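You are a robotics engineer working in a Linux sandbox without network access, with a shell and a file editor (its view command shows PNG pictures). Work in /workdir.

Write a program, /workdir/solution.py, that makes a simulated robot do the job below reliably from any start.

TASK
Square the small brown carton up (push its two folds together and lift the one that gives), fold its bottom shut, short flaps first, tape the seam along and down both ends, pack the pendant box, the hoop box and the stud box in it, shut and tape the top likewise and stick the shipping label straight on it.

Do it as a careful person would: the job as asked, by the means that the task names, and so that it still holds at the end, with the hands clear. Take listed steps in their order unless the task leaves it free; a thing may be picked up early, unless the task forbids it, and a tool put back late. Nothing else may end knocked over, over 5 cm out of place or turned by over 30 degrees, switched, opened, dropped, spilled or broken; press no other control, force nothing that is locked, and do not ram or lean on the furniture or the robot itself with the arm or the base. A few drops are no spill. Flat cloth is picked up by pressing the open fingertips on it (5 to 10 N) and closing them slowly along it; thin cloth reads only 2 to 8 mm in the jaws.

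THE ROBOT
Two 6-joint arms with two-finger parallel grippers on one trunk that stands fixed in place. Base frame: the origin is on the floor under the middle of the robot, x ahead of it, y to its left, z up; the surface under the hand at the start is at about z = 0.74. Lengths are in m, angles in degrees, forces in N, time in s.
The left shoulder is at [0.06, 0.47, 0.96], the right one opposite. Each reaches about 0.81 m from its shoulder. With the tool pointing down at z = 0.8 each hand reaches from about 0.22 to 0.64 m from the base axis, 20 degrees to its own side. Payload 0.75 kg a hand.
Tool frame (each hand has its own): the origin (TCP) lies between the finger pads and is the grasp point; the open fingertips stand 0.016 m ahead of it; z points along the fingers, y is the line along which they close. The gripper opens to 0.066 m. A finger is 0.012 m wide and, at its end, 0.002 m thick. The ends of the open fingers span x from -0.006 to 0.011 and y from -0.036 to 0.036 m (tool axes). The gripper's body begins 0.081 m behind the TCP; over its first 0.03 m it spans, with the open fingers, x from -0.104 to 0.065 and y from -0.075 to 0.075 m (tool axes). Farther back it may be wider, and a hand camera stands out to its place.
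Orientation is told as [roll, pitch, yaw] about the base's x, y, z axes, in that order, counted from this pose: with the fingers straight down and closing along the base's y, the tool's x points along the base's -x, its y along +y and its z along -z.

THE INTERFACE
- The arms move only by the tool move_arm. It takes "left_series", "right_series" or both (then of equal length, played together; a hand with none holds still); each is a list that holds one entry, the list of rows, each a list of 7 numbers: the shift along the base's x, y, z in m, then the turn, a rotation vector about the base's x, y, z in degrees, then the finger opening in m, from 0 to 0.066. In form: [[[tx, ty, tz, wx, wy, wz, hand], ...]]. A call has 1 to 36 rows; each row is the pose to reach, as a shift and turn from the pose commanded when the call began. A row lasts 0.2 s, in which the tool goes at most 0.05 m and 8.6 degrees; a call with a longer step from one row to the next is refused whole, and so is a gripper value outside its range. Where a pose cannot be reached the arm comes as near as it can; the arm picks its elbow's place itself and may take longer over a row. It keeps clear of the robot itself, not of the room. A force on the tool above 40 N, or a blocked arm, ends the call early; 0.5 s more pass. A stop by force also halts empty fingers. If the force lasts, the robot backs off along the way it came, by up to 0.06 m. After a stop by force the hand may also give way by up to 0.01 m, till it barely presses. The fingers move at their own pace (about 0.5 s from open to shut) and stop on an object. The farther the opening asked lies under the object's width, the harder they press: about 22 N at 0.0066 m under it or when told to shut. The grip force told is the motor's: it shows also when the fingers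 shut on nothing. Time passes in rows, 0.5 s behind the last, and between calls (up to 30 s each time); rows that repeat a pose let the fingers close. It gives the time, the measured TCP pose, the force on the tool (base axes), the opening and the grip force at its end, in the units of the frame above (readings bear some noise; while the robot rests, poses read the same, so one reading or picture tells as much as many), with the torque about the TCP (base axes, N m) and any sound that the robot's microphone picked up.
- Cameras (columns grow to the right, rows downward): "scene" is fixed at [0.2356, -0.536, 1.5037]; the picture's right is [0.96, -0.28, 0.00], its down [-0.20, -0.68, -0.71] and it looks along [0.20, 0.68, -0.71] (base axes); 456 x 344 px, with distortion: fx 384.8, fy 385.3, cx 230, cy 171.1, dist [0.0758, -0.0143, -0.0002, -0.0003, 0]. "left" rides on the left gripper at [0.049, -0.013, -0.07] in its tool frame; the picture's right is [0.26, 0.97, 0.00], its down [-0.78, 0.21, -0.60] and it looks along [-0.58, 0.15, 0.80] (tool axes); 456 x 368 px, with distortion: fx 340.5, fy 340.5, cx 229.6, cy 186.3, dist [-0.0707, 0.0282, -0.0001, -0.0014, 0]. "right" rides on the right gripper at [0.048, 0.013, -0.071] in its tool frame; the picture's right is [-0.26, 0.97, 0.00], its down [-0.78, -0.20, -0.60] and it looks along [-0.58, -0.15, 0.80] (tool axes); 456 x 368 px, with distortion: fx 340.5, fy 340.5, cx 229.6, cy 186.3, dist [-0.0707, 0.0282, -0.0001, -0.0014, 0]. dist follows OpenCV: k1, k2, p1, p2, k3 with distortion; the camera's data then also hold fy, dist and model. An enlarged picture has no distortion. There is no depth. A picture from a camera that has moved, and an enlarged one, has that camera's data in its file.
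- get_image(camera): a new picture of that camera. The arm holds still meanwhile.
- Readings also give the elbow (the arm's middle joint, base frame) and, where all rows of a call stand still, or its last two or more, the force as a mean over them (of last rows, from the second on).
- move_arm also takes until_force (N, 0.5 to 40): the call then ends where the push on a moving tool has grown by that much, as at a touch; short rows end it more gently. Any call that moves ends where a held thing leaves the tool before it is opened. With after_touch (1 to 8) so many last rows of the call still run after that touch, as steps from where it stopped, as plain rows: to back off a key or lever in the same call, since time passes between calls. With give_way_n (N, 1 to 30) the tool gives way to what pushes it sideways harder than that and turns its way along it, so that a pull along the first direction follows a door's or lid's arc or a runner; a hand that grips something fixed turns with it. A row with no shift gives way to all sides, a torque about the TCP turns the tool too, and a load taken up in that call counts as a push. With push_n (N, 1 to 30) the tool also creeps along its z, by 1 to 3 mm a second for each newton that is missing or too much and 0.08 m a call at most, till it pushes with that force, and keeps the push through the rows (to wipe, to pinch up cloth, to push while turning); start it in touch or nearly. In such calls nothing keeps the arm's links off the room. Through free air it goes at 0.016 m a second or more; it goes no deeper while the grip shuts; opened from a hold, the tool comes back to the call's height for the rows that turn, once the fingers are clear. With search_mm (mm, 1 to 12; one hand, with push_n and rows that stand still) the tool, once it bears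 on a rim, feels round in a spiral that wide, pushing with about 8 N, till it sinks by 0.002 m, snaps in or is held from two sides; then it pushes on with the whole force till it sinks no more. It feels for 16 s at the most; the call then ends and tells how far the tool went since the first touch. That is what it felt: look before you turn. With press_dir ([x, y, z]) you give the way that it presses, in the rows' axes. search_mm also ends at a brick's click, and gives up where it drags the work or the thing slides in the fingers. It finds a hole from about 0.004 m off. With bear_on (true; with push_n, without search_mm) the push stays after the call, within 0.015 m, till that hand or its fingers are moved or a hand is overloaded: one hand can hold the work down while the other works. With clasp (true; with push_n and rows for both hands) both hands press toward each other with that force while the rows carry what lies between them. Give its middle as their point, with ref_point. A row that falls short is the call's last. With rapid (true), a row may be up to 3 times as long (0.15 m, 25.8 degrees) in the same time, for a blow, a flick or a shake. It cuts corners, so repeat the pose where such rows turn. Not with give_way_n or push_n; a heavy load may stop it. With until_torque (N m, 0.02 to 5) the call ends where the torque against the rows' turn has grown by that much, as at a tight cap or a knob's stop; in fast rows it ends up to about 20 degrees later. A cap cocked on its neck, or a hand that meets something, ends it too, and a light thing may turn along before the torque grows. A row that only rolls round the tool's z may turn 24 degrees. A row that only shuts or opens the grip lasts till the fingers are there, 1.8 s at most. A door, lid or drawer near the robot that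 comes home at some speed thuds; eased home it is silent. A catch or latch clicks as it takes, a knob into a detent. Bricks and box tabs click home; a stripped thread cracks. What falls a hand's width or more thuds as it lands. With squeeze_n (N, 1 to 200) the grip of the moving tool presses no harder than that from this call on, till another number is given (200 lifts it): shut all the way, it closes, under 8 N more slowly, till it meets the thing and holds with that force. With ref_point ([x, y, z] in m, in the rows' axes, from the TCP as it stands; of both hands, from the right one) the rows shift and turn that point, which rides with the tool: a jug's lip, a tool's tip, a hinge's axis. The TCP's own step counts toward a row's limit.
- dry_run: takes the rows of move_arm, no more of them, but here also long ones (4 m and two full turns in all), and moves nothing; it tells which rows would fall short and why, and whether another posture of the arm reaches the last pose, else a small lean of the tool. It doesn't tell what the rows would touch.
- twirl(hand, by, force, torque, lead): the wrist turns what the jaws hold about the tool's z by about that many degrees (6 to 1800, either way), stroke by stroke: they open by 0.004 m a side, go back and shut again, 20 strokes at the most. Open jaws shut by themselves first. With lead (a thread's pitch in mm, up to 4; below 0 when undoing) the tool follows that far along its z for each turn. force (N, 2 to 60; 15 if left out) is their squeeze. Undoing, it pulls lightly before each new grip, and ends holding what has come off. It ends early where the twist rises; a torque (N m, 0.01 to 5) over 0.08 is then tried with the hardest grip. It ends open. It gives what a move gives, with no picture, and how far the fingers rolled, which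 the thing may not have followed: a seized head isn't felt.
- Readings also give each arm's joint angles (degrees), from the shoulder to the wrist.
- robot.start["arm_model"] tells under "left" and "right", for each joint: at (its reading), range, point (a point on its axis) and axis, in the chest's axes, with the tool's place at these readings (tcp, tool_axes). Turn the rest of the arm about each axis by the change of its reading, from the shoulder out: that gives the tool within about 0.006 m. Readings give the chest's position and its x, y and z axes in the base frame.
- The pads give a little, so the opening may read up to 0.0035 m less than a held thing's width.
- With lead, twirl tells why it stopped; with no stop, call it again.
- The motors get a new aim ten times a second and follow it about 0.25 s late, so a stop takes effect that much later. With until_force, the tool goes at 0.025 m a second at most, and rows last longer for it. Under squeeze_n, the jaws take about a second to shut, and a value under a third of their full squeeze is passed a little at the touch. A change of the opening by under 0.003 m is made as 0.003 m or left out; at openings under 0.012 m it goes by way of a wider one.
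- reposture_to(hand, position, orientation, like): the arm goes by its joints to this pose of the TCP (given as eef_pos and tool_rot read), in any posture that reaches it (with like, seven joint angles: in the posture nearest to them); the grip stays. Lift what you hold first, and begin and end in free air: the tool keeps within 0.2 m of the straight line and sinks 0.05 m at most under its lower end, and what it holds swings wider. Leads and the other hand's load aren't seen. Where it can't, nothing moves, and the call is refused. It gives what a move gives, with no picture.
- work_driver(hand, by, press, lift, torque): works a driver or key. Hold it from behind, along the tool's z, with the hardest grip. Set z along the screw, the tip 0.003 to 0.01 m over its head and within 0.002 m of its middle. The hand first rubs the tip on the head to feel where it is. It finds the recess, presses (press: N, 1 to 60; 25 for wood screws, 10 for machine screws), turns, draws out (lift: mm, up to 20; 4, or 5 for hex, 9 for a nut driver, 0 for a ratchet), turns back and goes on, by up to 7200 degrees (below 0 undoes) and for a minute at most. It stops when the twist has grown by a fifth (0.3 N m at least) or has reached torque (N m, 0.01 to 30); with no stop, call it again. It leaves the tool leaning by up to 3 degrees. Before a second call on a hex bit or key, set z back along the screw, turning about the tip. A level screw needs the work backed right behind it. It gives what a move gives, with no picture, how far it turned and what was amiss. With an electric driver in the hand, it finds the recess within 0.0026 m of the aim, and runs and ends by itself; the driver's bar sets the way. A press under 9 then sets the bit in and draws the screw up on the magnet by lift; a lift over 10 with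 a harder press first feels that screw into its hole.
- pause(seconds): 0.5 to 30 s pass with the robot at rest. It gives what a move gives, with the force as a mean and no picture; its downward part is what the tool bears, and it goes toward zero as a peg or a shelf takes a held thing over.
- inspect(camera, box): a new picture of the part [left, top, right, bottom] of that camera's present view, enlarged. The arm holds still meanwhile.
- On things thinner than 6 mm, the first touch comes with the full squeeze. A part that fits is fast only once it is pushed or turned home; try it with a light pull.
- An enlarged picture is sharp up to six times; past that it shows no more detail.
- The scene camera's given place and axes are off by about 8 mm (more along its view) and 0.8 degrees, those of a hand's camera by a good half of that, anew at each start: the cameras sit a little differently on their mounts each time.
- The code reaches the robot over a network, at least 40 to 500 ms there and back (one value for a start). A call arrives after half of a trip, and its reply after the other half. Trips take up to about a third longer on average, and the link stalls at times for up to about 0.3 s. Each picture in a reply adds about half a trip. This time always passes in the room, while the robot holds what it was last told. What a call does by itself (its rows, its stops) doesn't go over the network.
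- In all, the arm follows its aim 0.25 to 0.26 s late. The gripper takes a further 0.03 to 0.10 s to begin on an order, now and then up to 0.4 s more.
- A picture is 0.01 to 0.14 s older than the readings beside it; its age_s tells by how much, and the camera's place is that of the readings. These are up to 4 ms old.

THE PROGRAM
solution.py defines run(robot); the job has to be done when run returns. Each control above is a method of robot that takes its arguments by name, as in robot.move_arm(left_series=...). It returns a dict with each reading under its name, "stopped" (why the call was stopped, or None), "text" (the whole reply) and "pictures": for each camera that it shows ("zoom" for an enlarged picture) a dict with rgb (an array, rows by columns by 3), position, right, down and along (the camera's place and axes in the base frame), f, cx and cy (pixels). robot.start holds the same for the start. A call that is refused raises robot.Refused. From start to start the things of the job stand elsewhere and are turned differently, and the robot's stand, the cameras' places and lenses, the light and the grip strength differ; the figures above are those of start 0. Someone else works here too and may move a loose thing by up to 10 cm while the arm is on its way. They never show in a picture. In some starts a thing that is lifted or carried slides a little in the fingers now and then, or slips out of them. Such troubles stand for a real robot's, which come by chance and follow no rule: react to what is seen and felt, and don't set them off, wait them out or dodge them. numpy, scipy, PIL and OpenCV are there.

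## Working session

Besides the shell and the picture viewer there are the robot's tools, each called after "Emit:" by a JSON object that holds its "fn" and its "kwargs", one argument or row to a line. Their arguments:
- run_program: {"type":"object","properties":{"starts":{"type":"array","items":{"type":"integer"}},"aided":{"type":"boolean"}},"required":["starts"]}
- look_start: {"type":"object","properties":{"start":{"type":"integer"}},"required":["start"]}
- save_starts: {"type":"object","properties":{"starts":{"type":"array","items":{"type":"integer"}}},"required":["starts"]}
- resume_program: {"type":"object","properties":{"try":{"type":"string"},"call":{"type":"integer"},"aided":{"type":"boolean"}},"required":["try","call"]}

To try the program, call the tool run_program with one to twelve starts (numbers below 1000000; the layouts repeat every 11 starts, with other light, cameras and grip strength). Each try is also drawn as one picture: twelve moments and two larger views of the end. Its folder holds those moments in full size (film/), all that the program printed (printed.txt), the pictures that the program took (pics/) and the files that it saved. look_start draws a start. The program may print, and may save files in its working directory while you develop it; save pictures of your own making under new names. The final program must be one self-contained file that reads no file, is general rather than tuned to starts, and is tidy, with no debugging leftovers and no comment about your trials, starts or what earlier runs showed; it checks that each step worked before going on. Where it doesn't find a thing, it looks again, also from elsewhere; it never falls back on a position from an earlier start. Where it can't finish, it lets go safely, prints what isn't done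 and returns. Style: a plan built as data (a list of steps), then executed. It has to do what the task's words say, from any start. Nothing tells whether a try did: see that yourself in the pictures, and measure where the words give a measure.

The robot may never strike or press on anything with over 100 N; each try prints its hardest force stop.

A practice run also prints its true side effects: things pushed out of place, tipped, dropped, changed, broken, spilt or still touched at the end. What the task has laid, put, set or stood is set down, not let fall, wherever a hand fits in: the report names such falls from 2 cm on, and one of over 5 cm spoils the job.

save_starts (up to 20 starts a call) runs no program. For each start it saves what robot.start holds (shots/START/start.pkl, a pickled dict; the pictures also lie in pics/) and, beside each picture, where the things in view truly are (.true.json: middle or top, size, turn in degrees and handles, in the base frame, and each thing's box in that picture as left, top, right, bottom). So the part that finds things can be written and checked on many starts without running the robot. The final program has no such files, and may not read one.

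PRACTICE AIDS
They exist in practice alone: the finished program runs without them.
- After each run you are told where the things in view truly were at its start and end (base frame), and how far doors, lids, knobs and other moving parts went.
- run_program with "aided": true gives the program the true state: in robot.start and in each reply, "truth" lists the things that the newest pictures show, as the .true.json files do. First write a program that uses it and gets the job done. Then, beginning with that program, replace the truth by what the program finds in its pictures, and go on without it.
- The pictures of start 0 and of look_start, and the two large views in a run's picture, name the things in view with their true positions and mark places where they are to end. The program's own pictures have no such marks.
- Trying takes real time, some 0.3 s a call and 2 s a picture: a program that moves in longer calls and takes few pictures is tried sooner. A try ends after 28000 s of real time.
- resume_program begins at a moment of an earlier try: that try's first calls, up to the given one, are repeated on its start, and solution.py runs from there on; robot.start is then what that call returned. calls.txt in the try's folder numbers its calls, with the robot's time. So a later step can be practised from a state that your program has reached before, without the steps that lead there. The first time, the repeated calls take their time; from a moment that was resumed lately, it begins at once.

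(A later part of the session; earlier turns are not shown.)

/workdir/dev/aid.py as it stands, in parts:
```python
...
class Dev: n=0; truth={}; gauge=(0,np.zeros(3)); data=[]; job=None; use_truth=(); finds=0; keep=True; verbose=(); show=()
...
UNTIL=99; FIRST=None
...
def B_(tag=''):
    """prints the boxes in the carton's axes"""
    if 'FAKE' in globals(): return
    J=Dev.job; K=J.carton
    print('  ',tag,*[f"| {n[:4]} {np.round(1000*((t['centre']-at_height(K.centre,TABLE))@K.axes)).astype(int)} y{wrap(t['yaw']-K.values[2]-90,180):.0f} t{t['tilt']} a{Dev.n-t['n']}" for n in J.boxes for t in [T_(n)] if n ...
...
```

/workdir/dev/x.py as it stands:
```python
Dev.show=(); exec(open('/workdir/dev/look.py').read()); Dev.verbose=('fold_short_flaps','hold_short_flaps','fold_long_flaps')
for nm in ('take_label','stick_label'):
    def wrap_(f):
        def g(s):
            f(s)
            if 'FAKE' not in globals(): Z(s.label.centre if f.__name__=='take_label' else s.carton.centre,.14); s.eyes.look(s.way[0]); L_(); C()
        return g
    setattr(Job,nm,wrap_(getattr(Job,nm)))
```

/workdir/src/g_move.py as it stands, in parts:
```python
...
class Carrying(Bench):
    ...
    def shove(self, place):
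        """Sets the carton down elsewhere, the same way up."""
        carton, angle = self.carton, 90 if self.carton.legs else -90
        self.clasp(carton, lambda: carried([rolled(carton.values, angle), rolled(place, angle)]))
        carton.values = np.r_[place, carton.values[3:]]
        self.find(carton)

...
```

```bash
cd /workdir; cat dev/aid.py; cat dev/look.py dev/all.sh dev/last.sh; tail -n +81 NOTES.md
```

```text
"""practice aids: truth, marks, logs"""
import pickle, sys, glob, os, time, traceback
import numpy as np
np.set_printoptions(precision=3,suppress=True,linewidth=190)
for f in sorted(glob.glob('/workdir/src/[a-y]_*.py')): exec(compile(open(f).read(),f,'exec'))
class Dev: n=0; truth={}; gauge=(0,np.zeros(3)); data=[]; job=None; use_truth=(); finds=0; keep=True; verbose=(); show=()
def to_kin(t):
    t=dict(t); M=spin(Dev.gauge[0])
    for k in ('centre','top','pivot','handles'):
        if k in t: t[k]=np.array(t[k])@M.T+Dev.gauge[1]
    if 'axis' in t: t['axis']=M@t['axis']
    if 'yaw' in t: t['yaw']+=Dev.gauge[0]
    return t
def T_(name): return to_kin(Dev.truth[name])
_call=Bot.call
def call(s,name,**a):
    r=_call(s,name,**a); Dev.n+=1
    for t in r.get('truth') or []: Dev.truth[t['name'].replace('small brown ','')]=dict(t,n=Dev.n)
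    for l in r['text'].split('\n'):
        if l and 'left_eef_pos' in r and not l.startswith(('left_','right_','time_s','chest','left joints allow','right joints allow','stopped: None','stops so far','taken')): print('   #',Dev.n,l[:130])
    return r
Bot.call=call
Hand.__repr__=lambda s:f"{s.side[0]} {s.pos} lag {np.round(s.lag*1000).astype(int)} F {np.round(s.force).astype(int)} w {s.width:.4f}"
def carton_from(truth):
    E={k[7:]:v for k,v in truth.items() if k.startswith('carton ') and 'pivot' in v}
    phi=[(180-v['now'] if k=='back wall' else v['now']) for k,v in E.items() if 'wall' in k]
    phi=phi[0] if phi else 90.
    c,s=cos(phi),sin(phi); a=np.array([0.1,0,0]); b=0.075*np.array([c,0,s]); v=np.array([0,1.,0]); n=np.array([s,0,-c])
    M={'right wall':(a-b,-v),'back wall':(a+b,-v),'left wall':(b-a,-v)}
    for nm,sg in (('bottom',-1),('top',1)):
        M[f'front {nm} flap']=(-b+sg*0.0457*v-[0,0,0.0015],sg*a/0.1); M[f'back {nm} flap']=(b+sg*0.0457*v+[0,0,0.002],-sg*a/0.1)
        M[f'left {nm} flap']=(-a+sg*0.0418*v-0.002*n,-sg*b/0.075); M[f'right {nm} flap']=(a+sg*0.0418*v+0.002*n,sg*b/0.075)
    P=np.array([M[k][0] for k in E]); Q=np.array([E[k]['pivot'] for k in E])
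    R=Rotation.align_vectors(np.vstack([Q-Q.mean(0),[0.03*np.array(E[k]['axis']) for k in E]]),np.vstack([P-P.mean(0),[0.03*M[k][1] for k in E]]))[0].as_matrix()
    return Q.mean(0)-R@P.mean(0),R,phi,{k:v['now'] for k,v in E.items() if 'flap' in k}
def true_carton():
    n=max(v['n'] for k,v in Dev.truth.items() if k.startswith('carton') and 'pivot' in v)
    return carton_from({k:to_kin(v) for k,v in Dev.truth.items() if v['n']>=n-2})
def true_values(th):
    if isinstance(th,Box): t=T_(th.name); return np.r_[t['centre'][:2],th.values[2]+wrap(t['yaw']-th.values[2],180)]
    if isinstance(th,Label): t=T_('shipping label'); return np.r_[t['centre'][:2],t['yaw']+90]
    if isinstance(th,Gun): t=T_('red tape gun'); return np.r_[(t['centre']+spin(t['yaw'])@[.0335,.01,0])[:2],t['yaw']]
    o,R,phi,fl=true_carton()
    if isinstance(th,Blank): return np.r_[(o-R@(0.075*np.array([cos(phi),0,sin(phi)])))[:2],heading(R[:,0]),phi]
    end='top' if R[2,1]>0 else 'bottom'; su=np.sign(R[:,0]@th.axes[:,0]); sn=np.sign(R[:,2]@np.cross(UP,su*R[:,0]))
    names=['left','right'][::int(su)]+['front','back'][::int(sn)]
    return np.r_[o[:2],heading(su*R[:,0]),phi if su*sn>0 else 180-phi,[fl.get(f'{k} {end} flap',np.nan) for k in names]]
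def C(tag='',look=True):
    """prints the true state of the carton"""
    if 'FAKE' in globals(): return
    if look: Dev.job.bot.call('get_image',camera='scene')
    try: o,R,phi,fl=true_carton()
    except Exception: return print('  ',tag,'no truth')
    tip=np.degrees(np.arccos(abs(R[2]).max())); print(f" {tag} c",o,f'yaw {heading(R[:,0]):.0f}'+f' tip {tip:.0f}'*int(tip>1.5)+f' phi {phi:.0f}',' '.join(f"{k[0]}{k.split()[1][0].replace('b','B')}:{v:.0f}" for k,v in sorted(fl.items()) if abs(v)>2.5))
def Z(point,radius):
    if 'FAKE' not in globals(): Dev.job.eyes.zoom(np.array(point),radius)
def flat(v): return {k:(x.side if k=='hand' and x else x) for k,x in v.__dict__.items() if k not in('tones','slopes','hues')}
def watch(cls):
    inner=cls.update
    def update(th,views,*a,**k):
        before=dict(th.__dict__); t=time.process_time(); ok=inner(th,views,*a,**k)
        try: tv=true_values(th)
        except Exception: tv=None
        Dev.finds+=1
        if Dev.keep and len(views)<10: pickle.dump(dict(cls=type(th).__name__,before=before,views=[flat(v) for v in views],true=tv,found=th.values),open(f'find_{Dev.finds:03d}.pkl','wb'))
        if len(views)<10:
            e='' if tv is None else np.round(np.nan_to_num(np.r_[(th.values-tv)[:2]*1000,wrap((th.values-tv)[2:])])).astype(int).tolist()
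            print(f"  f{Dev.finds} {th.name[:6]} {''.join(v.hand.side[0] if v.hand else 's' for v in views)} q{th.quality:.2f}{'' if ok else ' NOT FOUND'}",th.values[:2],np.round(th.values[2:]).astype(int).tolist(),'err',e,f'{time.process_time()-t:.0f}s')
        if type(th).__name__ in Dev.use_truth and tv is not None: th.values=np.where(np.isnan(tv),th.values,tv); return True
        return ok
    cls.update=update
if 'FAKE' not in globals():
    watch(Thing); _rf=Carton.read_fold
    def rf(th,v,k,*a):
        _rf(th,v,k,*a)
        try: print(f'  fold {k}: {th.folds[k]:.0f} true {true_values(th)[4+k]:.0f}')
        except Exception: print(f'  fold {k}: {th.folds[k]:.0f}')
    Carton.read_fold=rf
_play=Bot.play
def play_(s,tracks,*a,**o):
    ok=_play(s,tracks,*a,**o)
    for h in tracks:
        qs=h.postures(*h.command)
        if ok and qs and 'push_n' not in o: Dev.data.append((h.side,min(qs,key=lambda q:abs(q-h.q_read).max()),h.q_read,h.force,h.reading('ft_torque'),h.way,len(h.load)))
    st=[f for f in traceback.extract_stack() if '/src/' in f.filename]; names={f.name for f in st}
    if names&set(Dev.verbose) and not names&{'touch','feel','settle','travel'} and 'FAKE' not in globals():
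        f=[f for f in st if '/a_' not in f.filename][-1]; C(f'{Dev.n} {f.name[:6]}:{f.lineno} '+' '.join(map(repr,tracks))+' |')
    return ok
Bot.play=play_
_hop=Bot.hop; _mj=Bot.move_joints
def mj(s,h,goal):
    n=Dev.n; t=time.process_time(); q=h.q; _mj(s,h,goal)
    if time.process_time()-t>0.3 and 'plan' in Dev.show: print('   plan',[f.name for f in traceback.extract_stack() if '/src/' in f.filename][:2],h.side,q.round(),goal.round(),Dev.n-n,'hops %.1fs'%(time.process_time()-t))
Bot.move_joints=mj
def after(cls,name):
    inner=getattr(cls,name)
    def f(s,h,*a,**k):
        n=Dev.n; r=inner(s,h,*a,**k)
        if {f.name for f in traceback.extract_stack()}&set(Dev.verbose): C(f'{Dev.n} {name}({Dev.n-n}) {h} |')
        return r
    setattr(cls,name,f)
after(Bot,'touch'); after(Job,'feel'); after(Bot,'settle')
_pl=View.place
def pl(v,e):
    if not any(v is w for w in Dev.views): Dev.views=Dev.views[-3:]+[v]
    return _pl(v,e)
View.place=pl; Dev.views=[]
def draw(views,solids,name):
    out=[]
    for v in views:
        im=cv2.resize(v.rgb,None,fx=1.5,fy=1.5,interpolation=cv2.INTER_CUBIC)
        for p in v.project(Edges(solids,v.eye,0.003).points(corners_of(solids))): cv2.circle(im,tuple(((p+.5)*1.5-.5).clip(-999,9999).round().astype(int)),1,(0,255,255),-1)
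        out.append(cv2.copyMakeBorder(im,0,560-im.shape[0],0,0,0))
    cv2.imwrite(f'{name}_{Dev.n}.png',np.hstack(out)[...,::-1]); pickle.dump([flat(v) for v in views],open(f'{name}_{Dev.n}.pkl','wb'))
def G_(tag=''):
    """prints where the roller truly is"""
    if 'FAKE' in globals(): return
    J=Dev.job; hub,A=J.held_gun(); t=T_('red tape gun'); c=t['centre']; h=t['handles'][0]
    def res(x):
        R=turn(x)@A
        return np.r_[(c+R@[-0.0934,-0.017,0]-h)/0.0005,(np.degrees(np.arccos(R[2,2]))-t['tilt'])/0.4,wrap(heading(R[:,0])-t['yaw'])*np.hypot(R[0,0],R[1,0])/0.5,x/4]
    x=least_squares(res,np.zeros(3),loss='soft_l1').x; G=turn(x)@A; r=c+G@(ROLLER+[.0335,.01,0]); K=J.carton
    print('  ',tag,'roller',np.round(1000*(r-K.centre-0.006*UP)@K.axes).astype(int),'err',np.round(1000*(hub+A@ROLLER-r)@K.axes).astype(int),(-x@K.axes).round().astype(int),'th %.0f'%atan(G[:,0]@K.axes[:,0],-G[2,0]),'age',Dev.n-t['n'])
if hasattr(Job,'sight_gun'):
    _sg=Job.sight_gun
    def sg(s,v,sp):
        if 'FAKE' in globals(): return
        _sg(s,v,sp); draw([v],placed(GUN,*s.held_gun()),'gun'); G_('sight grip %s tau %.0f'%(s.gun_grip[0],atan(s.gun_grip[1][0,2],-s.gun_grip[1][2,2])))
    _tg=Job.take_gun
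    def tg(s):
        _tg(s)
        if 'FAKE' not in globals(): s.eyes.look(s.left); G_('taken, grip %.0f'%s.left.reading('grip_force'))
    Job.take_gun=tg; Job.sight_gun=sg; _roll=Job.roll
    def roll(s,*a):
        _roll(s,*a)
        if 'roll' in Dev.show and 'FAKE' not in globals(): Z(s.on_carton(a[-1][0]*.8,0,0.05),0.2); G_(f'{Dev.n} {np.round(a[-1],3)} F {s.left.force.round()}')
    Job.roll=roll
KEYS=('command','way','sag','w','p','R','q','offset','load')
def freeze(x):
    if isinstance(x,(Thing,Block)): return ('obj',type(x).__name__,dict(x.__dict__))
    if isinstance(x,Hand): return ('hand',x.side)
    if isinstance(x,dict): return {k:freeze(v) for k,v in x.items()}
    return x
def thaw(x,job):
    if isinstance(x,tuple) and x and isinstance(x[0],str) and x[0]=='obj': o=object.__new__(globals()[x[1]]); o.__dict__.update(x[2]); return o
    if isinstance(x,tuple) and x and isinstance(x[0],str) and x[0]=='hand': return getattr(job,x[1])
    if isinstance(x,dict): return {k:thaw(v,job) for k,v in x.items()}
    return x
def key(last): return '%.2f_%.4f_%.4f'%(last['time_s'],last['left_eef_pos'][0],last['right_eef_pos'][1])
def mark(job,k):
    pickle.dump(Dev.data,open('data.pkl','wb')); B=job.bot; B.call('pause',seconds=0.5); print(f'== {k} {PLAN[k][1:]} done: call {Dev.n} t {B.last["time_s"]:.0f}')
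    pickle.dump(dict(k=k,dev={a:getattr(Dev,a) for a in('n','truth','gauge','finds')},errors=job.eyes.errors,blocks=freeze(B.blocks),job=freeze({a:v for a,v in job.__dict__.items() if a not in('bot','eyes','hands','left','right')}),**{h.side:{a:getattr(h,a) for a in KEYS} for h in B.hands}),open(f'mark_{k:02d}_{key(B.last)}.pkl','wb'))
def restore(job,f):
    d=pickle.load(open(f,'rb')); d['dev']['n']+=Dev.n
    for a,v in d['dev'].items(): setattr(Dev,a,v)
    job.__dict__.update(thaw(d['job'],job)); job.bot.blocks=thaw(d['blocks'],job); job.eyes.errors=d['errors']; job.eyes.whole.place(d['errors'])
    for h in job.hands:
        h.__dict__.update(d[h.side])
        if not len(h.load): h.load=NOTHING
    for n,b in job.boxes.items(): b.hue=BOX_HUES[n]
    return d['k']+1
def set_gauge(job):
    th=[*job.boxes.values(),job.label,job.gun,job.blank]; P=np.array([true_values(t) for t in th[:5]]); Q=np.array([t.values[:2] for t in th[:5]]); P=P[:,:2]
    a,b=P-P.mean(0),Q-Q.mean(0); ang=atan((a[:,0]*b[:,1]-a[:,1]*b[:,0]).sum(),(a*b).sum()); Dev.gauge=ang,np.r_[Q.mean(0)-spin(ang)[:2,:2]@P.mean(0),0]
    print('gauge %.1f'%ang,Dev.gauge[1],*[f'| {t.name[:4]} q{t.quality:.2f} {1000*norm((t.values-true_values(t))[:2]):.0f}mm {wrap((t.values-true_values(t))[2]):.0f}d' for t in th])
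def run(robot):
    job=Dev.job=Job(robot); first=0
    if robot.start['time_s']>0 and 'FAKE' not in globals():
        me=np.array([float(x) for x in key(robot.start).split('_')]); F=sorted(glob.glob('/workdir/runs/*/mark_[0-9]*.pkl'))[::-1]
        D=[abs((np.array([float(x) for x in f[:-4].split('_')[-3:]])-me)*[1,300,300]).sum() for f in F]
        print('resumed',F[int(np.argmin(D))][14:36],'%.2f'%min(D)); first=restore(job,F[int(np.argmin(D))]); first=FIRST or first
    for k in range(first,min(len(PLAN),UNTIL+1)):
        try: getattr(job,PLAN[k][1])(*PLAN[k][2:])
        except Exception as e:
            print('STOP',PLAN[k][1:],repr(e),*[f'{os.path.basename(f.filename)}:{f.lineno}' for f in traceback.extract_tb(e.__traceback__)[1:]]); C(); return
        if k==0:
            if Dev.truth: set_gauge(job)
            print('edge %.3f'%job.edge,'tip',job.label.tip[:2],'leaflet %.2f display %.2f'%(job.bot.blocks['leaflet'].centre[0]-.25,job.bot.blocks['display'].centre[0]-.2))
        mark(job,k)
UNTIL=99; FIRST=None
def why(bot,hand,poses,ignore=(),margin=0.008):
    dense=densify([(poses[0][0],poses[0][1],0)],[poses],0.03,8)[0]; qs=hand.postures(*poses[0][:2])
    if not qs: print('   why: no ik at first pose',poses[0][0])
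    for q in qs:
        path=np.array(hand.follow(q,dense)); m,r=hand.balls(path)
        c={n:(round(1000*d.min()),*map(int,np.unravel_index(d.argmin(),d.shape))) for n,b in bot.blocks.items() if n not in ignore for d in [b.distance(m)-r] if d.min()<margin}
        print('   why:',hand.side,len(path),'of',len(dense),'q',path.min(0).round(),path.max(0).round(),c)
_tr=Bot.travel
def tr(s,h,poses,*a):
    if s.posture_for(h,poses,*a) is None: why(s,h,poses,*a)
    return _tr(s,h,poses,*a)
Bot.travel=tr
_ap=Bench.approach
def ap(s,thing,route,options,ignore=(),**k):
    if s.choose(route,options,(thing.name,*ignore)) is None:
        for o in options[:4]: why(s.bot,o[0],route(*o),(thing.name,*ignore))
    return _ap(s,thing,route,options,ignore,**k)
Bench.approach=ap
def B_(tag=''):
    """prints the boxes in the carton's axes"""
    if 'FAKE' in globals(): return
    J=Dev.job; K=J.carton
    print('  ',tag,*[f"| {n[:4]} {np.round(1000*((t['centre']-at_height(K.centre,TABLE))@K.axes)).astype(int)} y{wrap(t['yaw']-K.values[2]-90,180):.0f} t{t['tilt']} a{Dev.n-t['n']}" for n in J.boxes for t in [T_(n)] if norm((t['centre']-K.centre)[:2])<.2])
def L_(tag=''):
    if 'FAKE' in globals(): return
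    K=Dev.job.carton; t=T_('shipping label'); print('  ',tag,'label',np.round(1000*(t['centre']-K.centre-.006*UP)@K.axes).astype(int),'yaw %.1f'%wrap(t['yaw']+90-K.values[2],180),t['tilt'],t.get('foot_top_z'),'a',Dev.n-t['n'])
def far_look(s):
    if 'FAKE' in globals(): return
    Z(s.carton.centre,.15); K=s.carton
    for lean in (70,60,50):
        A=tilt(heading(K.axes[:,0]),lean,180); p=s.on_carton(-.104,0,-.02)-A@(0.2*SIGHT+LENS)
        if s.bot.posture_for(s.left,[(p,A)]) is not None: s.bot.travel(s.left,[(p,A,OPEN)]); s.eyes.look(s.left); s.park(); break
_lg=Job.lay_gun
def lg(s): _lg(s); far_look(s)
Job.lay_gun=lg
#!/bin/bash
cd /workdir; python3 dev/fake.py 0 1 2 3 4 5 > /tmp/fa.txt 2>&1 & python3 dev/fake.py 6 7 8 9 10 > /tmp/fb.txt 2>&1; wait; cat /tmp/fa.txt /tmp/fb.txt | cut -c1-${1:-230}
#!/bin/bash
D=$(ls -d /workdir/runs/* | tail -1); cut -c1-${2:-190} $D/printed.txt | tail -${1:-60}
```

```bash
cd /workdir; cat src/b_sight.py; cat src/c_fit.py; cat dev/fake.py
```

```text
# ---------------------------------------------------------------- cameras

# Standard errors: the scene camera's place and turn, then for each arm its joints and its camera's place and turn.
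ERRORS = np.r_[[0.006] * 3, [0.6] * 3, np.tile([.5, .5, .5, 2.5, 2.5, 2.5, .003, .003, .003, .4, .4, .4], 2)]
LID = TABLE + 0.034                             # the boxes' printed lids give the level
WOOD = (0, 0.25, 0.38)                          # lightness, redness and yellowness of the table and the card
LENS = np.array([0.0485, -0.013, -0.0705])      # the left camera in its tool's axes; the right one mirrors it
LENS_AXES = frame([-0.58, 0.15, 0.8], np.array([0.26, 0.97, 0]))


class View:
    """A picture freed of distortion, and the place from which it was taken."""

    def __init__(self, picture, hand=None):
        self.hand, self.q = hand, hand and hand.q_read
        self.focal = np.array([picture['f'], picture.get('fy', picture['f'])])
        self.middle = np.array([picture['cx'], picture['cy']])
        self.told = np.array(picture['position']), frame(picture['along'], np.array(picture['right']))
        self.rgb = np.ascontiguousarray(picture['rgb'])
        self.size = self.rgb.shape[1::-1]
        if 'dist' in picture:
            matrix = np.r_[np.c_[np.diag(self.focal), self.middle], [UP]]
            maps = cv2.initUndistortRectifyMap(matrix, np.array(picture['dist']), None, matrix, self.size, cv2.CV_32F)
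            self.rgb = cv2.remap(self.rgb, *maps, cv2.INTER_CUBIC, borderMode=cv2.BORDER_REPLICATE)

    def place(self, errors):
        """Sets the true place and axes, given the errors of the cameras and joints."""
        eye, axes = self.told
        if self.hand is None:
            self.eye, self.axes = eye + errors[:3], turn(errors[3:6]) @ axes
        else:
            own = errors[6:18] if self.hand.sign > 0 else errors[18:]
            (p, told), (true_p, true) = self.hand.fk(self.q), self.hand.fk(self.q + own[:6])
            self.eye = true_p + true @ (told.T @ (eye - p) + own[6:9])
            self.axes = true @ turn(own[9:]) @ told.T @ axes
        return self

    def project(self, points):
        local = (points - self.eye) @ self.axes
        return local[..., :2] / np.maximum(local[..., 2:], 0.01) * self.focal + self.middle

    def shows(self, pixels, border=3):
        return np.all((pixels > border) & (pixels < np.subtract(self.size, border + 1)), -1)

    def local_rays(self, pixels):
        flat = (np.asarray(pixels, float) - self.middle) / self.focal
        return unit(np.concatenate([flat, np.ones_like(flat[..., :1])], -1))

    def on_level(self, pixels, z):
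        """Where the rays through pixels meet a level plane."""
        rays = self.local_rays(pixels) @ self.axes.T
        return self.eye + rays * ((z - self.eye[2]) / np.minimum(rays[..., 2:], -0.02))

    def pixel_size(self, points):
        return norm(points - self.eye) / self.focal[0]

    def tones(self):
        """Lightness, redness and yellowness, as logarithms so that the light's strength drops out."""
        r, g, b = np.log(cv2.GaussianBlur(self.rgb.astype(np.float32), (0, 0), 0.9) + 10).transpose(2, 0, 1)
        return np.dstack([(r + g + b) / 3, r - g, g - b])

    def slopes(self):
        """The change of the tones along columns and rows, in units of a plain edge."""
        slopes = np.stack([cv2.Sobel(self.tones * np.float32([1, 2, 1.3]), cv2.CV_32F, 1 - k, k) / 8 for k in (0, 1)], 2)
        return slopes / max(0.018, 2.5 * np.median(np.sqrt((slopes ** 2).sum((2, 3)))))

    def hues(self):
        """The tones set so that the wood has its known hue, which frees them of the camera's colour cast."""
        tones = self.tones[::3, ::3].reshape(-1, 3)
        wooden = (abs(tones[:, 1] - WOOD[1]) < 0.2) & (abs(tones[:, 2] - WOOD[2]) < 0.26) & (tones[:, 0] > 3.9)
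        hues = self.tones - (np.median(tones[wooden], 0) - WOOD if wooden.sum() > 200 else (4.7, 0, 0))
        hues[..., 1:] /= np.maximum(norm(hues[..., 1:]) / 0.5, 1)[..., None]
        return hues

    def arms(self):
        """Where the picture is grey and not bright over some width, as the robot is."""
        dull = (norm(self.hues[..., 1:]) < 0.24) & (self.hues[..., 0] < 0.1)
        return cv2.dilate(cv2.morphologyEx(dull.astype(np.uint8), cv2.MORPH_OPEN, np.ones((7, 7))), np.ones((7, 7))) > 0

    def cover(self, middles, radii):
        """Counts balls as part of the arms."""
        for middle, radius in zip(middles, radii):
            if (middle - self.eye) @ self.axes[:, 2] > radius:
                centre, size = self.project(middle).astype(int).tolist(), int(radius / self.pixel_size(middle))
                self.arms = cv2.circle(self.arms.astype(np.uint8), centre, size, 1, -1) > 0

    def at(self, image, pixels):
        column, row = np.clip(np.rint(pixels), 0, np.subtract(self.size, 1)).astype(int).T
        return image[row.T, column.T]


def features(view):
    """Rays to distinct spots of a picture, and their descriptions."""
    grey = cv2.cvtColor(view.rgb, cv2.COLOR_RGB2GRAY)
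    bright = cv2.erode(cv2.blur(grey, (9, 9)), np.ones((7, 7))) > 0.45 * np.percentile(grey, 70)
    spots, looks = cv2.SIFT_create(900, contrastThreshold=0.015, enable_precise_upscale=True).detectAndCompute(
        grey, bright.astype(np.uint8))
    if looks is None:
        return np.zeros((0, 3)), np.zeros((0, 128))
    return view.local_rays([spot.pt for spot in spots]), np.sqrt(looks / looks.sum(1, keepdims=True))


def matches(a, b, seen_a, seen_b):
    """The pairs of spots that two views share."""
    if min(len(seen_a[0]), len(seen_b[0])) < 10:
        return np.zeros((0, 2), int)
    likeness = seen_a[1] @ seen_b[1].T
    second, first = np.sqrt(2.001 - 2 * np.partition(likeness, -2, 1)[:, -2:].T)
    j = likeness.argmax(1)
    i = np.flatnonzero((first < 0.82 * second) & (likeness.argmax(0)[j] == np.arange(len(j))))
    rays_a, rays_b = seen_a[0][i], seen_b[0][j[i]]
    across = np.cross(rays_a @ a.axes.T, rays_b @ b.axes.T)
    near = abs(across @ (b.eye - a.eye)) < 0.06 * norm(across)
    if near.sum() >= 10:
        flat = [rays[near, :2] / rays[near, 2:] for rays in (rays_a, rays_b)]
        agree = cv2.findEssentialMat(*flat, np.eye(3), cv2.RANSAC, 0.99, 0.002, 300)[1]
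        if agree is not None and agree.sum() >= 9:
            return np.c_[i, j[i]][near][agree.ravel() > 0]
    return np.zeros((0, 2), int)


def sightings(views):
    """For all spots seen three times or more: the view, the spot's number and the ray."""
    seen = [features(view) for view in views]
    first = np.cumsum([0] + [len(rays) for rays, _ in seen])
    links = np.vstack([matches(views[i], views[j], seen[i], seen[j]) + first[[i, j]]
                       for i, j in itertools.combinations(range(len(views)), 2) if views[i].hand or views[j].hand])
    spot = connected_components(coo_matrix((np.ones(len(links)), links.T), shape=(first[-1],) * 2), False)[1]
    view = np.repeat(np.arange(len(views)), np.diff(first))
    _, pair, count = np.unique(spot * 1000 + view, return_inverse=True, return_counts=True)
    keep = count[pair] == 1
    keep &= np.bincount(spot, keep)[spot] >= 3
    return view[keep], np.unique(spot[keep], return_inverse=True)[1], np.vstack([rays for rays, _ in seen])[keep]


def adjust(views, errors):
    """Finds the errors with which the rays of all views meet. Also gives the spots and the well matched sightings."""
    view, spot, ray = sightings(views)
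    gather = coo_matrix((np.ones(len(spot)), (spot, np.arange(len(spot))))).tocsr()

    def misses(guess, weight):
        for v in views:
            v.place(guess)
        eye, axes = np.array([v.eye for v in views])[view], np.array([v.axes for v in views])[view]
        along = np.einsum('nij,nj->ni', axes, ray)
        across = (np.eye(3) - along[:, :, None] * along[:, None]) * weight[:, None, None]
        points = np.linalg.solve((gather @ across.reshape(-1, 9)).reshape(-1, 3, 3) + 1e-9 * np.eye(3),
                                 (gather @ np.einsum('nij,nj->ni', across, eye))[..., None])[..., 0]
        local = np.einsum('nji,nj->ni', axes, points[spot] - eye)
        return 340 * (local[:, :2] / np.maximum(local[:, 2:], 0.03) - ray[:, :2] / ray[:, 2:]), points

    def residuals(guess):
        miss, points = misses(guess, weight)
        return np.r_[(miss * np.sqrt(weight)[:, None]).ravel() / scale, (points[lids, 2] - LID) / 0.002]

    weight, lids = np.ones(len(spot)), []
    for round_ in range(18):
        miss, points = misses(errors, weight)
        scale = max(0.7, 1.2 * np.median(norm(miss)))
        weight = (1 + (norm(miss) / scale) ** 2) ** (-1 if round_ < 5 else -2) + 1e-6
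        near = (abs(points[:, 2] - LID) < 0.01) & (gather @ (norm(miss) < 1.5) >= 4)
        if round_ >= 10 and near.sum() > 20:
            lids = near & (abs(points[:, 2] - np.median(points[near, 2])) < 0.002)
        now = residuals(errors)
        slope = np.array([(residuals(errors + step / 1000) - now) * 1000 for step in np.diag(ERRORS)])
        errors = errors - ERRORS * np.linalg.solve(slope @ slope.T + np.eye(len(errors)), slope @ now + errors / ERRORS)
    miss, points = misses(errors, weight)
    good = norm(miss) < 1.5
    return errors, points[np.bincount(spot, good) >= 3], np.bincount(view[good], minlength=len(views))


class Eyes:
    """Takes pictures and knows the errors of the cameras and joints."""

    def __init__(self, bot):
        self.bot, self.errors = bot, np.zeros(len(ERRORS))
        self.whole = self.look()

    def look(self, hand=None):
        camera = hand.side if hand else 'scene'
        return View(self.bot.call('get_image', camera=camera)['pictures'][camera], hand).place(self.errors)

    def zoom(self, point, radius):
        """An enlarged scene picture of what lies round a point, or None if that is out of its sight."""
        middle = self.whole.project(point)
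        half = radius * self.whole.focal[0] / norm(point - self.whole.eye) * np.array([1.15, 0.87])
        if not self.whole.shows(middle, -0.3 * half[1]):
            return None
        middle = np.clip(middle, half, self.whole.size - half)
        box = [int(edge) for edge in (*np.maximum(middle - half, 0), *(middle + half))]
        return View(self.bot.call('inspect', camera='scene', box=box)['pictures']['zoom']).place(self.errors)

    def calibrate(self, views):
        self.errors, points, counts = adjust(views, self.errors)
        self.whole.place(self.errors)
        for hand, offset in zip(self.bot.hands, (self.errors[6:12], self.errors[18:24])):
            hand.q, hand.offset = hand.q + offset - hand.offset, offset
            hand.p, hand.R = hand.fk(hand.q)
        return points, counts


# ---------------------------------------------------------------- fitting shapes to pictures
# A solid is a convex prism: its lower and its upper ring of corners. A shape gives solids for a vector of values.

def prism(outline, low, high):
    return np.array([np.c_[outline, np.full(len(outline), z)] for z in (low, high)])


def slab(x, y, z):
    return prism([(x[0], y[0]), (x[1], y[0]), (x[1], y[1]), (x[0], y[1])], *z)


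def drum(centre, radius, z):
    return prism([centre + radius * toward(a)[:2] for a in range(0, 360, 15)], *z)


def placed(solids, origin, axes):
    return [origin + solid @ axes.T for solid in solids]


def corners_of(solids):
    return np.vstack([solid.reshape(-1, 3) for solid in solids])


def faces(solid):
    """The outward normals of the sides and the two ends, and their offsets."""
    low, high = solid
    cap = np.cross(low[1] - low[0], low[2] - low[1])
    normals = unit(np.vstack([np.cross(np.roll(low, -1, 0) - low, high - low), cap, cap]))
    points = np.vstack([low, low[0], high[0]])
    normals *= np.sign(((points - solid.mean((0, 1))) * normals).sum(1))[:, None]
    return normals, (points * normals).sum(1)


def hidden(solids, eye, points):
    covered = np.zeros(len(points), bool)
    for solid in solids:
        normals, offsets = faces(solid)
        rate = (points - eye) @ normals.T + 1e-12
        meet = (offsets - 0.0002 - normals @ eye) / rate
        covered |= np.where(rate < 0, meet, 0).max(1) < np.where(rate > 0, meet, 1).min(1).clip(max=1)
    return covered


class Edges:
    """Points along the edges of solids that can be seen from a place."""

    def __init__(self, solids, eye, spacing, only=None):
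        pairs, first = [], 0
        for number, solid in enumerate(solids):
            ring = np.arange(solid.shape[1])
            normals, offsets = faces(solid)
            facing = (normals @ eye > offsets)[:-2]
            upright = ring if len(ring) == 4 else ring[facing != np.roll(facing, 1)]
            rims = np.c_[ring, np.roll(ring, -1)]
            if only is None or number in only:
                pairs += list(first + np.vstack([rims, rims + len(ring), np.c_[upright, upright + len(ring)]]))
            first += 2 * len(ring)
        corners = corners_of(solids)
        counts = [int(norm(corners[a] - corners[b]) / spacing + 0.75) for a, b in pairs]
        self.ends = np.repeat(pairs, counts, 0).T
        self.share = np.concatenate([(np.arange(n) + 0.5) / max(n, 1) for n in counts])[:, None]
        self.keep(~hidden(solids, eye, self.points(corners)))

    def keep(self, chosen):
        self.ends, self.share = self.ends[:, chosen], self.share[chosen]

    def points(self, corners):
        return corners[self.ends[0]] * (1 - self.share) + corners[self.ends[1]] * self.share

    def across(self, view, corners):
        """The directions across the edges in a picture."""
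        pixels = view.project(corners)
        return unit((pixels[self.ends[1]] - pixels[self.ends[0]] + 1e-9) @ [[0, 1], [-1, 0]])


def contrast(slopes, across):
    """How much of an edge there is across a direction."""
    x, y = across[..., :1], across[..., 1:]
    return norm(slopes[..., 0, :] * x + slopes[..., 1, :] * y) - norm(slopes[..., 1, :] * x - slopes[..., 0, :] * y)


def trace(view, solids, reach, masked, only=None, spacing=0.007):
    """Seeks the picture's edges beside those of the solids. Gives the edge points, their pixels, the directions
    across, how far off (in m) the picture's edges lie, and how plain they are."""
    corners, edges = corners_of(solids), Edges(solids, view.eye, spacing, only)
    pixels = view.project(edges.points(corners))
    edges.keep(view.shows(pixels) & ~(masked & view.at(view.arms, pixels)))
    points, across = edges.points(corners), edges.across(view, corners)
    pixels, size = view.project(points), view.pixel_size(points)
    if not len(points):
        return edges, pixels, across, size, size
    steps = np.linspace(-1, 1, 21)
    offsets = np.maximum(reach / size, 1.5)[:, None] * steps
    probes = (pixels[:, None] + offsets[..., None] * across[:, None]).astype(np.float32)
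    slopes = np.stack([cv2.remap(view.slopes[:, :, k], probes, None, cv2.INTER_LINEAR) for k in (0, 1)], 2)
    strength = contrast(slopes, across[:, None]) * ~(masked & view.at(view.arms, probes))
    peak = (strength >= np.roll(strength, 1, 1)) & (strength > np.roll(strength, -1, 1)) & (abs(steps) < 1)
    plain = np.tanh(strength.clip(0)) * peak
    best = np.arange(len(points)), (plain * (1 - 0.6 * steps ** 2)).argmax(1)
    return edges, pixels, across, offsets[best] * size, plain[best]


def fit(views, shape, values, spread, masked=True, reaches=(0.008, 0.006, 0.004, 0.003, 0.002, 0.002)):
    """Draws the shape's edges onto those of the pictures. The values keep within about their spread of the first."""
    first = values = np.array(values, float)
    free = np.diag(spread)[np.flatnonzero(spread)]
    for reach in reaches:
        solids, moved = shape(values), np.array([corners_of(shape(values + step / 100)) for step in free])
        matrix, pull = np.eye(len(free)), free @ (first - values) / (free ** 2).sum(1)
        for view in views:
            edges, pixels, across, off, plain = trace(view, solids, reach, masked)
            size = view.pixel_size(edges.points(corners_of(solids)))
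            slope = np.array([((view.project(edges.points(c)) - pixels) * across).sum(1) * size * 100 for c in moved])
            weight = plain ** 2 / (1 + (2.5 * off / reach) ** 2) / 0.003 ** 2
            matrix, pull = matrix + slope * weight @ slope.T, pull + slope * weight @ off
        values = values + np.linalg.solve(matrix, pull) @ free
    return values


def agreement(views, solids, masked=True, only=None, reach=0.0015):
    """The share of the solids' visible edges that the pictures show."""
    plain = np.concatenate([trace(view, solids, reach, masked, only)[4] for view in views])
    return plain.sum() / (len(plain) + 5)


def sweep(views, shape, values, reach, turns, step, masked=True, count=3):
    """Tries a shape, whose first values are x, y and yaw, all over a patch of the table. Gives the best places."""
    line = np.arange(-reach, reach + 1e-6, step)
    shifts = np.array([(x, y, 0) for x in line for y in line], np.float32)
    scores = np.zeros((len(turns), len(shifts)))
    for view in views:
        width = 2 * int(0.6 * step / view.pixel_size(at_height(values, TABLE)) + 0.5) + 1
        maps = np.array([cv2.dilate(np.tanh(contrast(view.slopes, toward(a)[:2]).clip(0) / 1.5) * ~(masked & view.arms),
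                                    np.ones((width, width))) for a in range(0, 180, 15)])
        maps = maps - 0.8 * np.array([cv2.blur(m, (5 * width, 5 * width)) for m in maps])
        maps[:, [0, -1]] = maps[:, :, [0, -1]] = 0
        for k, angle in enumerate(turns):
            solids = shape(np.r_[values[:2], values[2] + angle, values[3:]])
            corners, edges = corners_of(solids), Edges(solids, view.eye, 2.5 * step)
            kind = np.rint(heading(edges.across(view, corners).T) / 15).astype(int) % 12
            pixels = view.project(edges.points(corners) + shifts[:, None])
            column, row = np.clip(np.rint(pixels), 0, np.subtract(view.size, 1)).astype(int).transpose(2, 0, 1)
            scores[k] += maps[kind, row, column].sum(1) / np.sqrt(len(kind))
    found = []
    for _ in range(count):
        k, j = np.unravel_index(scores.argmax(), scores.shape)
        found.append(np.r_[values[:2] + shifts[j, :2], values[2] + turns[k], values[3:]])
        scores[np.ix_(abs(wrap(np.subtract(turns, turns[k]))) < 7, norm(shifts - shifts[j]) < 2.5 * step)] = -np.inf
    return found


def best_fit(views, shape, guesses, spread, masked=True):
    """The best of the fits from several guesses, and its agreement."""
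    fits = [fit(views, shape, guess, spread, masked) for guess in guesses]
    return max(((values, agreement(views, shape(values), masked)) for values in fits), key=lambda pair: pair[1])
"""runs the plan against an ideal robot and a world that does as expected, to catch slips and reach errors: fake.py starts... [-u until]"""
import sys,pickle,os,json,glob,copy
FAKE=True
exec(open('/workdir/dev/aid.py').read())
os.makedirs('/tmp/fk',exist_ok=True); os.chdir('/tmp/fk')
EDGES=[.245,.2,.29,.23,.2,.18,.265,.2,.2,.225,.2]
GUNS={0:(.48,.52),1:(.40,.50),2:(.46,.48),3:(.52,.53),4:(.40,.60),5:(.35,.49),6:(.44,.5),7:(.42,.5),8:(.41,.58),9:(.42,.57),10:(.35,.5)}
class Fake:
    class Refused(Exception): pass
    def __init__(s,k):
        s.start=pickle.load(open(f'/workdir/shots/{k}/start.pkl','rb')); s.B=Bot(s); s.S=dict(s.start); s.rows=0; s.calls=0; s.pics=0; s.T={}; s.k=k; s.low={}
        for f in sorted(glob.glob(f'/workdir/shots/{k}/pics/*.true.json')+glob.glob(f'/workdir/dev/truth{k}.json')):
            for t in json.load(open(f))['things']: s.T[t['name'].replace('small brown ','')]=t
        s.q={h.side:h.q_read for h in s.B.hands}; s.w={'left':.066,'right':.066}
        s.cmd={h.side:h.fk(s.q[h.side]) for h in s.B.hands}; s.start=s.reply()
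    def reply(s,**k):
        r=dict(s.S,stopped=None,text='',**k)
        for h in s.B.hands:
            p,A=h.fk(s.q[h.side]); r[h.side+'_eef_pos']=list(p); r[h.side+'_tool_rot']=list(Rotation.from_matrix(A@DOWN).as_euler('xyz',True))
            r[h.side+'_joint angles']=list(np.insert(s.q[h.side],2,0)); r[h.side+'_gripper_width']=s.w[h.side]
        return r
    def check(s):
        J=Dev.job; f=[x for x in traceback.extract_stack() if '/src/' in x.filename and '/a_' not in x.filename]; where=f'{f[-1].name}:{f[-1].lineno}' if f else ''
        O=[h.balls(s.q[h.side]) for h in J.hands]
        for h,(o,r) in zip(J.hands,O):
            for n,b in J.bot.blocks.items():
                if n in('things','back','carton'): continue
                d=(b.distance(o[0])-r)[4:].min()
                if d<0.004: k=(where,h.side[0],n); s.low[k]=min(s.low.get(k,1),d)
        D=norm(O[0][0][0][:,None]-O[1][0][0])-O[0][1][:,None]-O[1][1]; d=D.min()
        if d<0.005: k=(where,'arms %d-%d'%np.unravel_index(D.argmin(),D.shape)); s.low[k]=min(s.low.get(k,1),d)
    def move_arm(s,**a):
        s.calls+=1; H=[h for h in s.B.hands if h.side+'_series' in a]; n=len(a[H[0].side+'_series'][0]); assert n<=36; c0=dict(s.cmd)
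        for i in range(n):
            for h in H:
                r=a[h.side+'_series'][0][i]; p0,A0=c0[h.side]; pose=p0+r[:3],turn(r[3:6])@A0; qs=h.postures(*pose)
                if qs:
                    q=min(qs,key=lambda q:abs(q-s.q[h.side]).max())
                    if abs(q-s.q[h.side]).max()>30: print('   ! jump',h.side,s.q[h.side].round(),q.round())
                    s.q[h.side]=q
                else: print('   ! no ik',h.side,pose[0])
                s.cmd[h.side]=pose; s.w[h.side]=max(r[6],0.022*(len(h.load)>0))
            s.check()
        s.rows+=n; return s.reply()
    def reposture_to(s,hand,position,orientation,like):
        s.calls+=1; h=s.B.hands[hand=='right']
        for q in np.linspace(s.q[hand],np.delete(like,2),5)[1:]: s.q[hand]=q; s.check()
        s.cmd[hand]=h.fk(s.q[hand]); return s.reply()
    def pause(s,seconds): return s.reply()
    def get_image(s,camera): s.pics+=1; return {'text':'','pictures':{camera:s.S['pictures'][camera]}}
    def inspect(s,camera,box): r=s.get_image(camera); r['pictures']={'zoom':r['pictures'][camera]}; return r
def update(th,views,near=True,far=True):
    th.quality=1; T=F.T
    if near: return True
    if isinstance(th,Box): th.values=np.r_[T[th.name]['centre'][:2],T[th.name]['yaw']]
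    if isinstance(th,Label): t=T['shipping label']; th.values=np.r_[t['centre'][:2],t['yaw']+90]
    if isinstance(th,Gun): t=T.get('red tape gun') or dict(centre=(*GUNS[F.k],0),yaw=10); th.values=np.r_[(t['centre']+spin(t['yaw'])@[.0335,.01,0])[:2],t['yaw']]
    if isinstance(th,Blank): t=T['carton inside']; th.values=np.r_[(t['top']+0.04*toward(t['yaw']+90))[:2],t['yaw'],2]
    return True
Thing.update=update; Eyes.calibrate=lambda s,v:None; likeness=lambda *a:0; table_edge=lambda w:EDGES[F.k]; bare_up_to=lambda w,n,*a:{0.5:0.62,0.4:max(.44,EDGES[F.k]+.24)}[n]
Bot.touch=lambda s,h,d,x:s.shift(h,0.012*d); Job.feel=lambda s,h,d,z:s.bot.shift(h,0.03*d); Job.holds_box=lambda s,h:True
exec(open('/workdir/dev/fakes.py').read())
def mark(job,k):
    if F.low: print('  ',PLAN[k][1],{' '.join(a):round(1000*v) for a,v in F.low.items()})
    F.low={}
exec(open('/workdir/dev/x.py').read())
for k in sys.argv[1:]:
    t=time.time(); print('--',k,end=' '); F=Fake(int(k)); run(F); print('   calls',F.calls,'rows',F.rows,'pics',F.pics,'%.0fs'%(time.time()-t))
```

```bash
cd /workdir; ls runs | tail -5; cut -c1-200 runs/086*/printed.txt | head -60; ls runs/086*/
```

```text
082_start16
083_start16
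084_start16
085_start16
086_start16
resumed 085_start16/mark_22_82 0.03
  f43 carton slr q0.59 [ 0.34  -0.015] [-90, 91, 3, -1, 2, 1] err [2, 3, 0, 1, 3, -1, 1, 1] 1s
  f44 carton slr q0.58 [0.361 0.157] [-104, 91, 2, 0, 2, 1] err [0, 0, 0, 1, 2, 0, 1, 1] 3s
  f45 carton slr q0.61 [0.364 0.159] [-104, 91, 4, -2, 2, 0] err [2, 2, 0, 1, 4, -2, 1, 0] 1s
  f46 carton slr q0.62 [0.358 0.155] [-104, 91, 4, 0, 2, 0] err [0, 0, -1, 1, 4, 0, 1, 0] 3s
  f47 carton slr q0.60 [0.359 0.156] [-103, 91, 4, 0, 2, 0] err [1, 0, 0, 1, 4, 0, 1, 0] 1s
  f48 carton slr q0.62 [0.357 0.155] [-104, 91, 3, 0, 3, 0] err [0, 0, 0, 1, 3, 0, 2, 0] 3s
== 23 ('place_for_folding',) done: call 659 t 890
  f49 carton slr q0.52 [0.358 0.156] [-104, 91, 2, 2, 2, 0] err [1, 1, 0, 1, 2, 2, 1, 1] 1s
 676 fold_s:43 l [0.381 0.256 0.937] lag [-1  0  1] F [2 2 3] w 0.0399 r [0.334 0.054 0.935] lag [ 0 -2 -1] F [-4 -7  3] w 0.0396 | c [0.357 0.155 0.787] yaw -103 phi 90 bB:90 lB:90 rB:90
 678 fold_s:44 l [0.377 0.216 0.847] lag [ 5 -1  6] F [4 2 0] w 0.0399 r [0.34  0.099 0.847] lag [-2  4  6] F [-1 -2 -1] w 0.0396 | c [0.352 0.14  0.787] yaw -104 phi 90 bB:90 lB:90 lt:81 rB:90 rt:86
 682 settle(3) {l [0.372 0.217 0.841] lag [ 3 -3  5] F [ 5 -2  0] w 0.0399: array([0.372, 0.217, 0.841]), r [0.341 0.095 0.84 ] lag [0 1 1] F [ 4  2 -1] w 0.0396: array([0.343, 0.095, 0.841])} | c [0.
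== 24 ('fold_short_flaps',) done: call 684 t 931
 685 hold_s:55 l [0.381 0.238 0.893] lag [3 0 2] F [-1 -2 -5] w 0.0399 | c [0.352 0.14  0.787] yaw -104 phi 90 bB:90 lB:90 lt:50 rB:90 rt:91
 687 hold_s:56 l [0.387 0.269 0.952] lag [2 1 1] F [-1  0 -5] w 0.0399 | c [0.352 0.14  0.787] yaw -104 phi 90 bB:90 lB:90 lt:50 rB:90 rt:91
  f50 carton slr q0.55 [0.354 0.139] [-104, 90, 49, 90, 1, 0] err [1, 0, 0, 0, -1, 0, 0, 1] 1s
 696 hold_s:60 l [0.404 0.146 0.903] lag [3 2 1] F [ 1 -1  3] w 0.0657 | c [0.352 0.139 0.787] yaw -104 phi 90 bB:90 fB:90 lB:90 lt:50 rB:90 rt:89
 698 hold_s:61 l [0.4   0.129 0.847] lag [2 0 6] F [ 1  2 11] w 0.0654 | c [0.353 0.139 0.788] yaw -104 phi 90 bB:90 fB:90 lB:90 lt:91 rB:90 rt:91
 700 hold_s:62 r [0.327 0.028 0.89 ] lag [ 0  1 -1] F [ 4  7 -4] w 0.0396 | c [0.352 0.139 0.787] yaw -104 phi 90 bB:90 fB:90 lB:90 lt:93 rB:90 rt:93
 702 hold_s:63 r [ 0.315 -0.021  0.93 ] lag [1 1 1] F [ 4  6 -4] w 0.0396 | c [0.352 0.139 0.787] yaw -104 phi 90 bB:90 fB:90 lB:90 lt:93 rB:90 rt:93
  f51 carton sr q0.61 [0.353 0.138] [-104, 90, 93, 91, 1, 1] err [1, -1, 0, 0, -1, -3, 0, 1] 1s
== 25 ('hold_short_flaps',) done: call 706 t 955
   why: right 11 of 11 q [ 78.  45.  64. -82.  53. -77.] [ 90.  53.  72. -71.  68. -65.] {'stand': (-11, 7, 10)}
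   why: right 11 of 11 q [ 78.  45.  64.  98. -68. 103.] [ 90.  53.  72. 109. -53. 115.] {'stand': (-11, 7, 10)}
STOP ('fold_long_flaps',) Failed('the right hand has no posture for [0.232 0.119 0.946]') h_close.py:85 <string>:191 a_motion.py:366
  c [0.352 0.139 0.787] yaw -104 phi 90 bB:90 lB:90 lt:94 rB:90 rt:93
calls.txt
data.pkl
film
film.png
find_043.pkl
find_044.pkl
find_045.pkl
find_046.pkl
find_047.pkl
find_048.pkl
find_049.pkl
find_050.pkl
find_051.pkl
mark_23_890.10_0.4436_-0.0163.pkl
mark_24_930.80_0.3745_0.0960.pkl
mark_25_954.60_0.4021_-0.0214.pkl
pics
printed.txt
solution.py
```

```bash
cd /workdir; cat > dev/x.py <<'E'
Dev.show=(); Dev.verbose=('clasp',); UNTIL=23
Job.keep_at=lambda s,place,l: (s.shove(place),B_())
E
cat solution.py; sed -n 600,662p runs/086_start16/calls.txt | cut -c1-200 | head -40
```

```text
import sys; sys.path.insert(0,'/workdir/dev')
exec(open('/workdir/dev/aid.py').read())
exec(open('/workdir/dev/x.py').read())
600 810.8 s move_arm
601 811.9 s move_arm
602 813.0 s move_arm
603 814.7 s move_arm
604 817.0 s move_arm
605 818.4 s move_arm
606 820.2 s reposture_to
607 820.4 s get_image
608 820.7 s get_image
609 822.0 s pause
610 822.2 s get_image
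611 824.6 s reposture_to
612 826.8 s reposture_to
613 829.3 s reposture_to
614 831.1 s reposture_to
615 833.1 s reposture_to
616 833.2 s inspect
617 833.5 s get_image
618 833.8 s get_image
619 836.1 s move_arm
620 837.3 s move_arm
621 839.0 s move_arm
622 842.7 s move_arm
623 844.4 s move_arm
624 846.0 s move_arm
625 847.5 s move_arm
626 847.8 s inspect
627 848.1 s get_image
628 848.4 s get_image
629 852.7 s reposture_to
630 853.7 s reposture_to
631 853.9 s inspect
632 854.2 s get_image
633 854.5 s get_image
634 856.7 s move_arm
635 857.8 s move_arm
636 859.6 s move_arm
637 861.4 s move_arm
638 863.1 s move_arm
639 864.6 s move_arm
```

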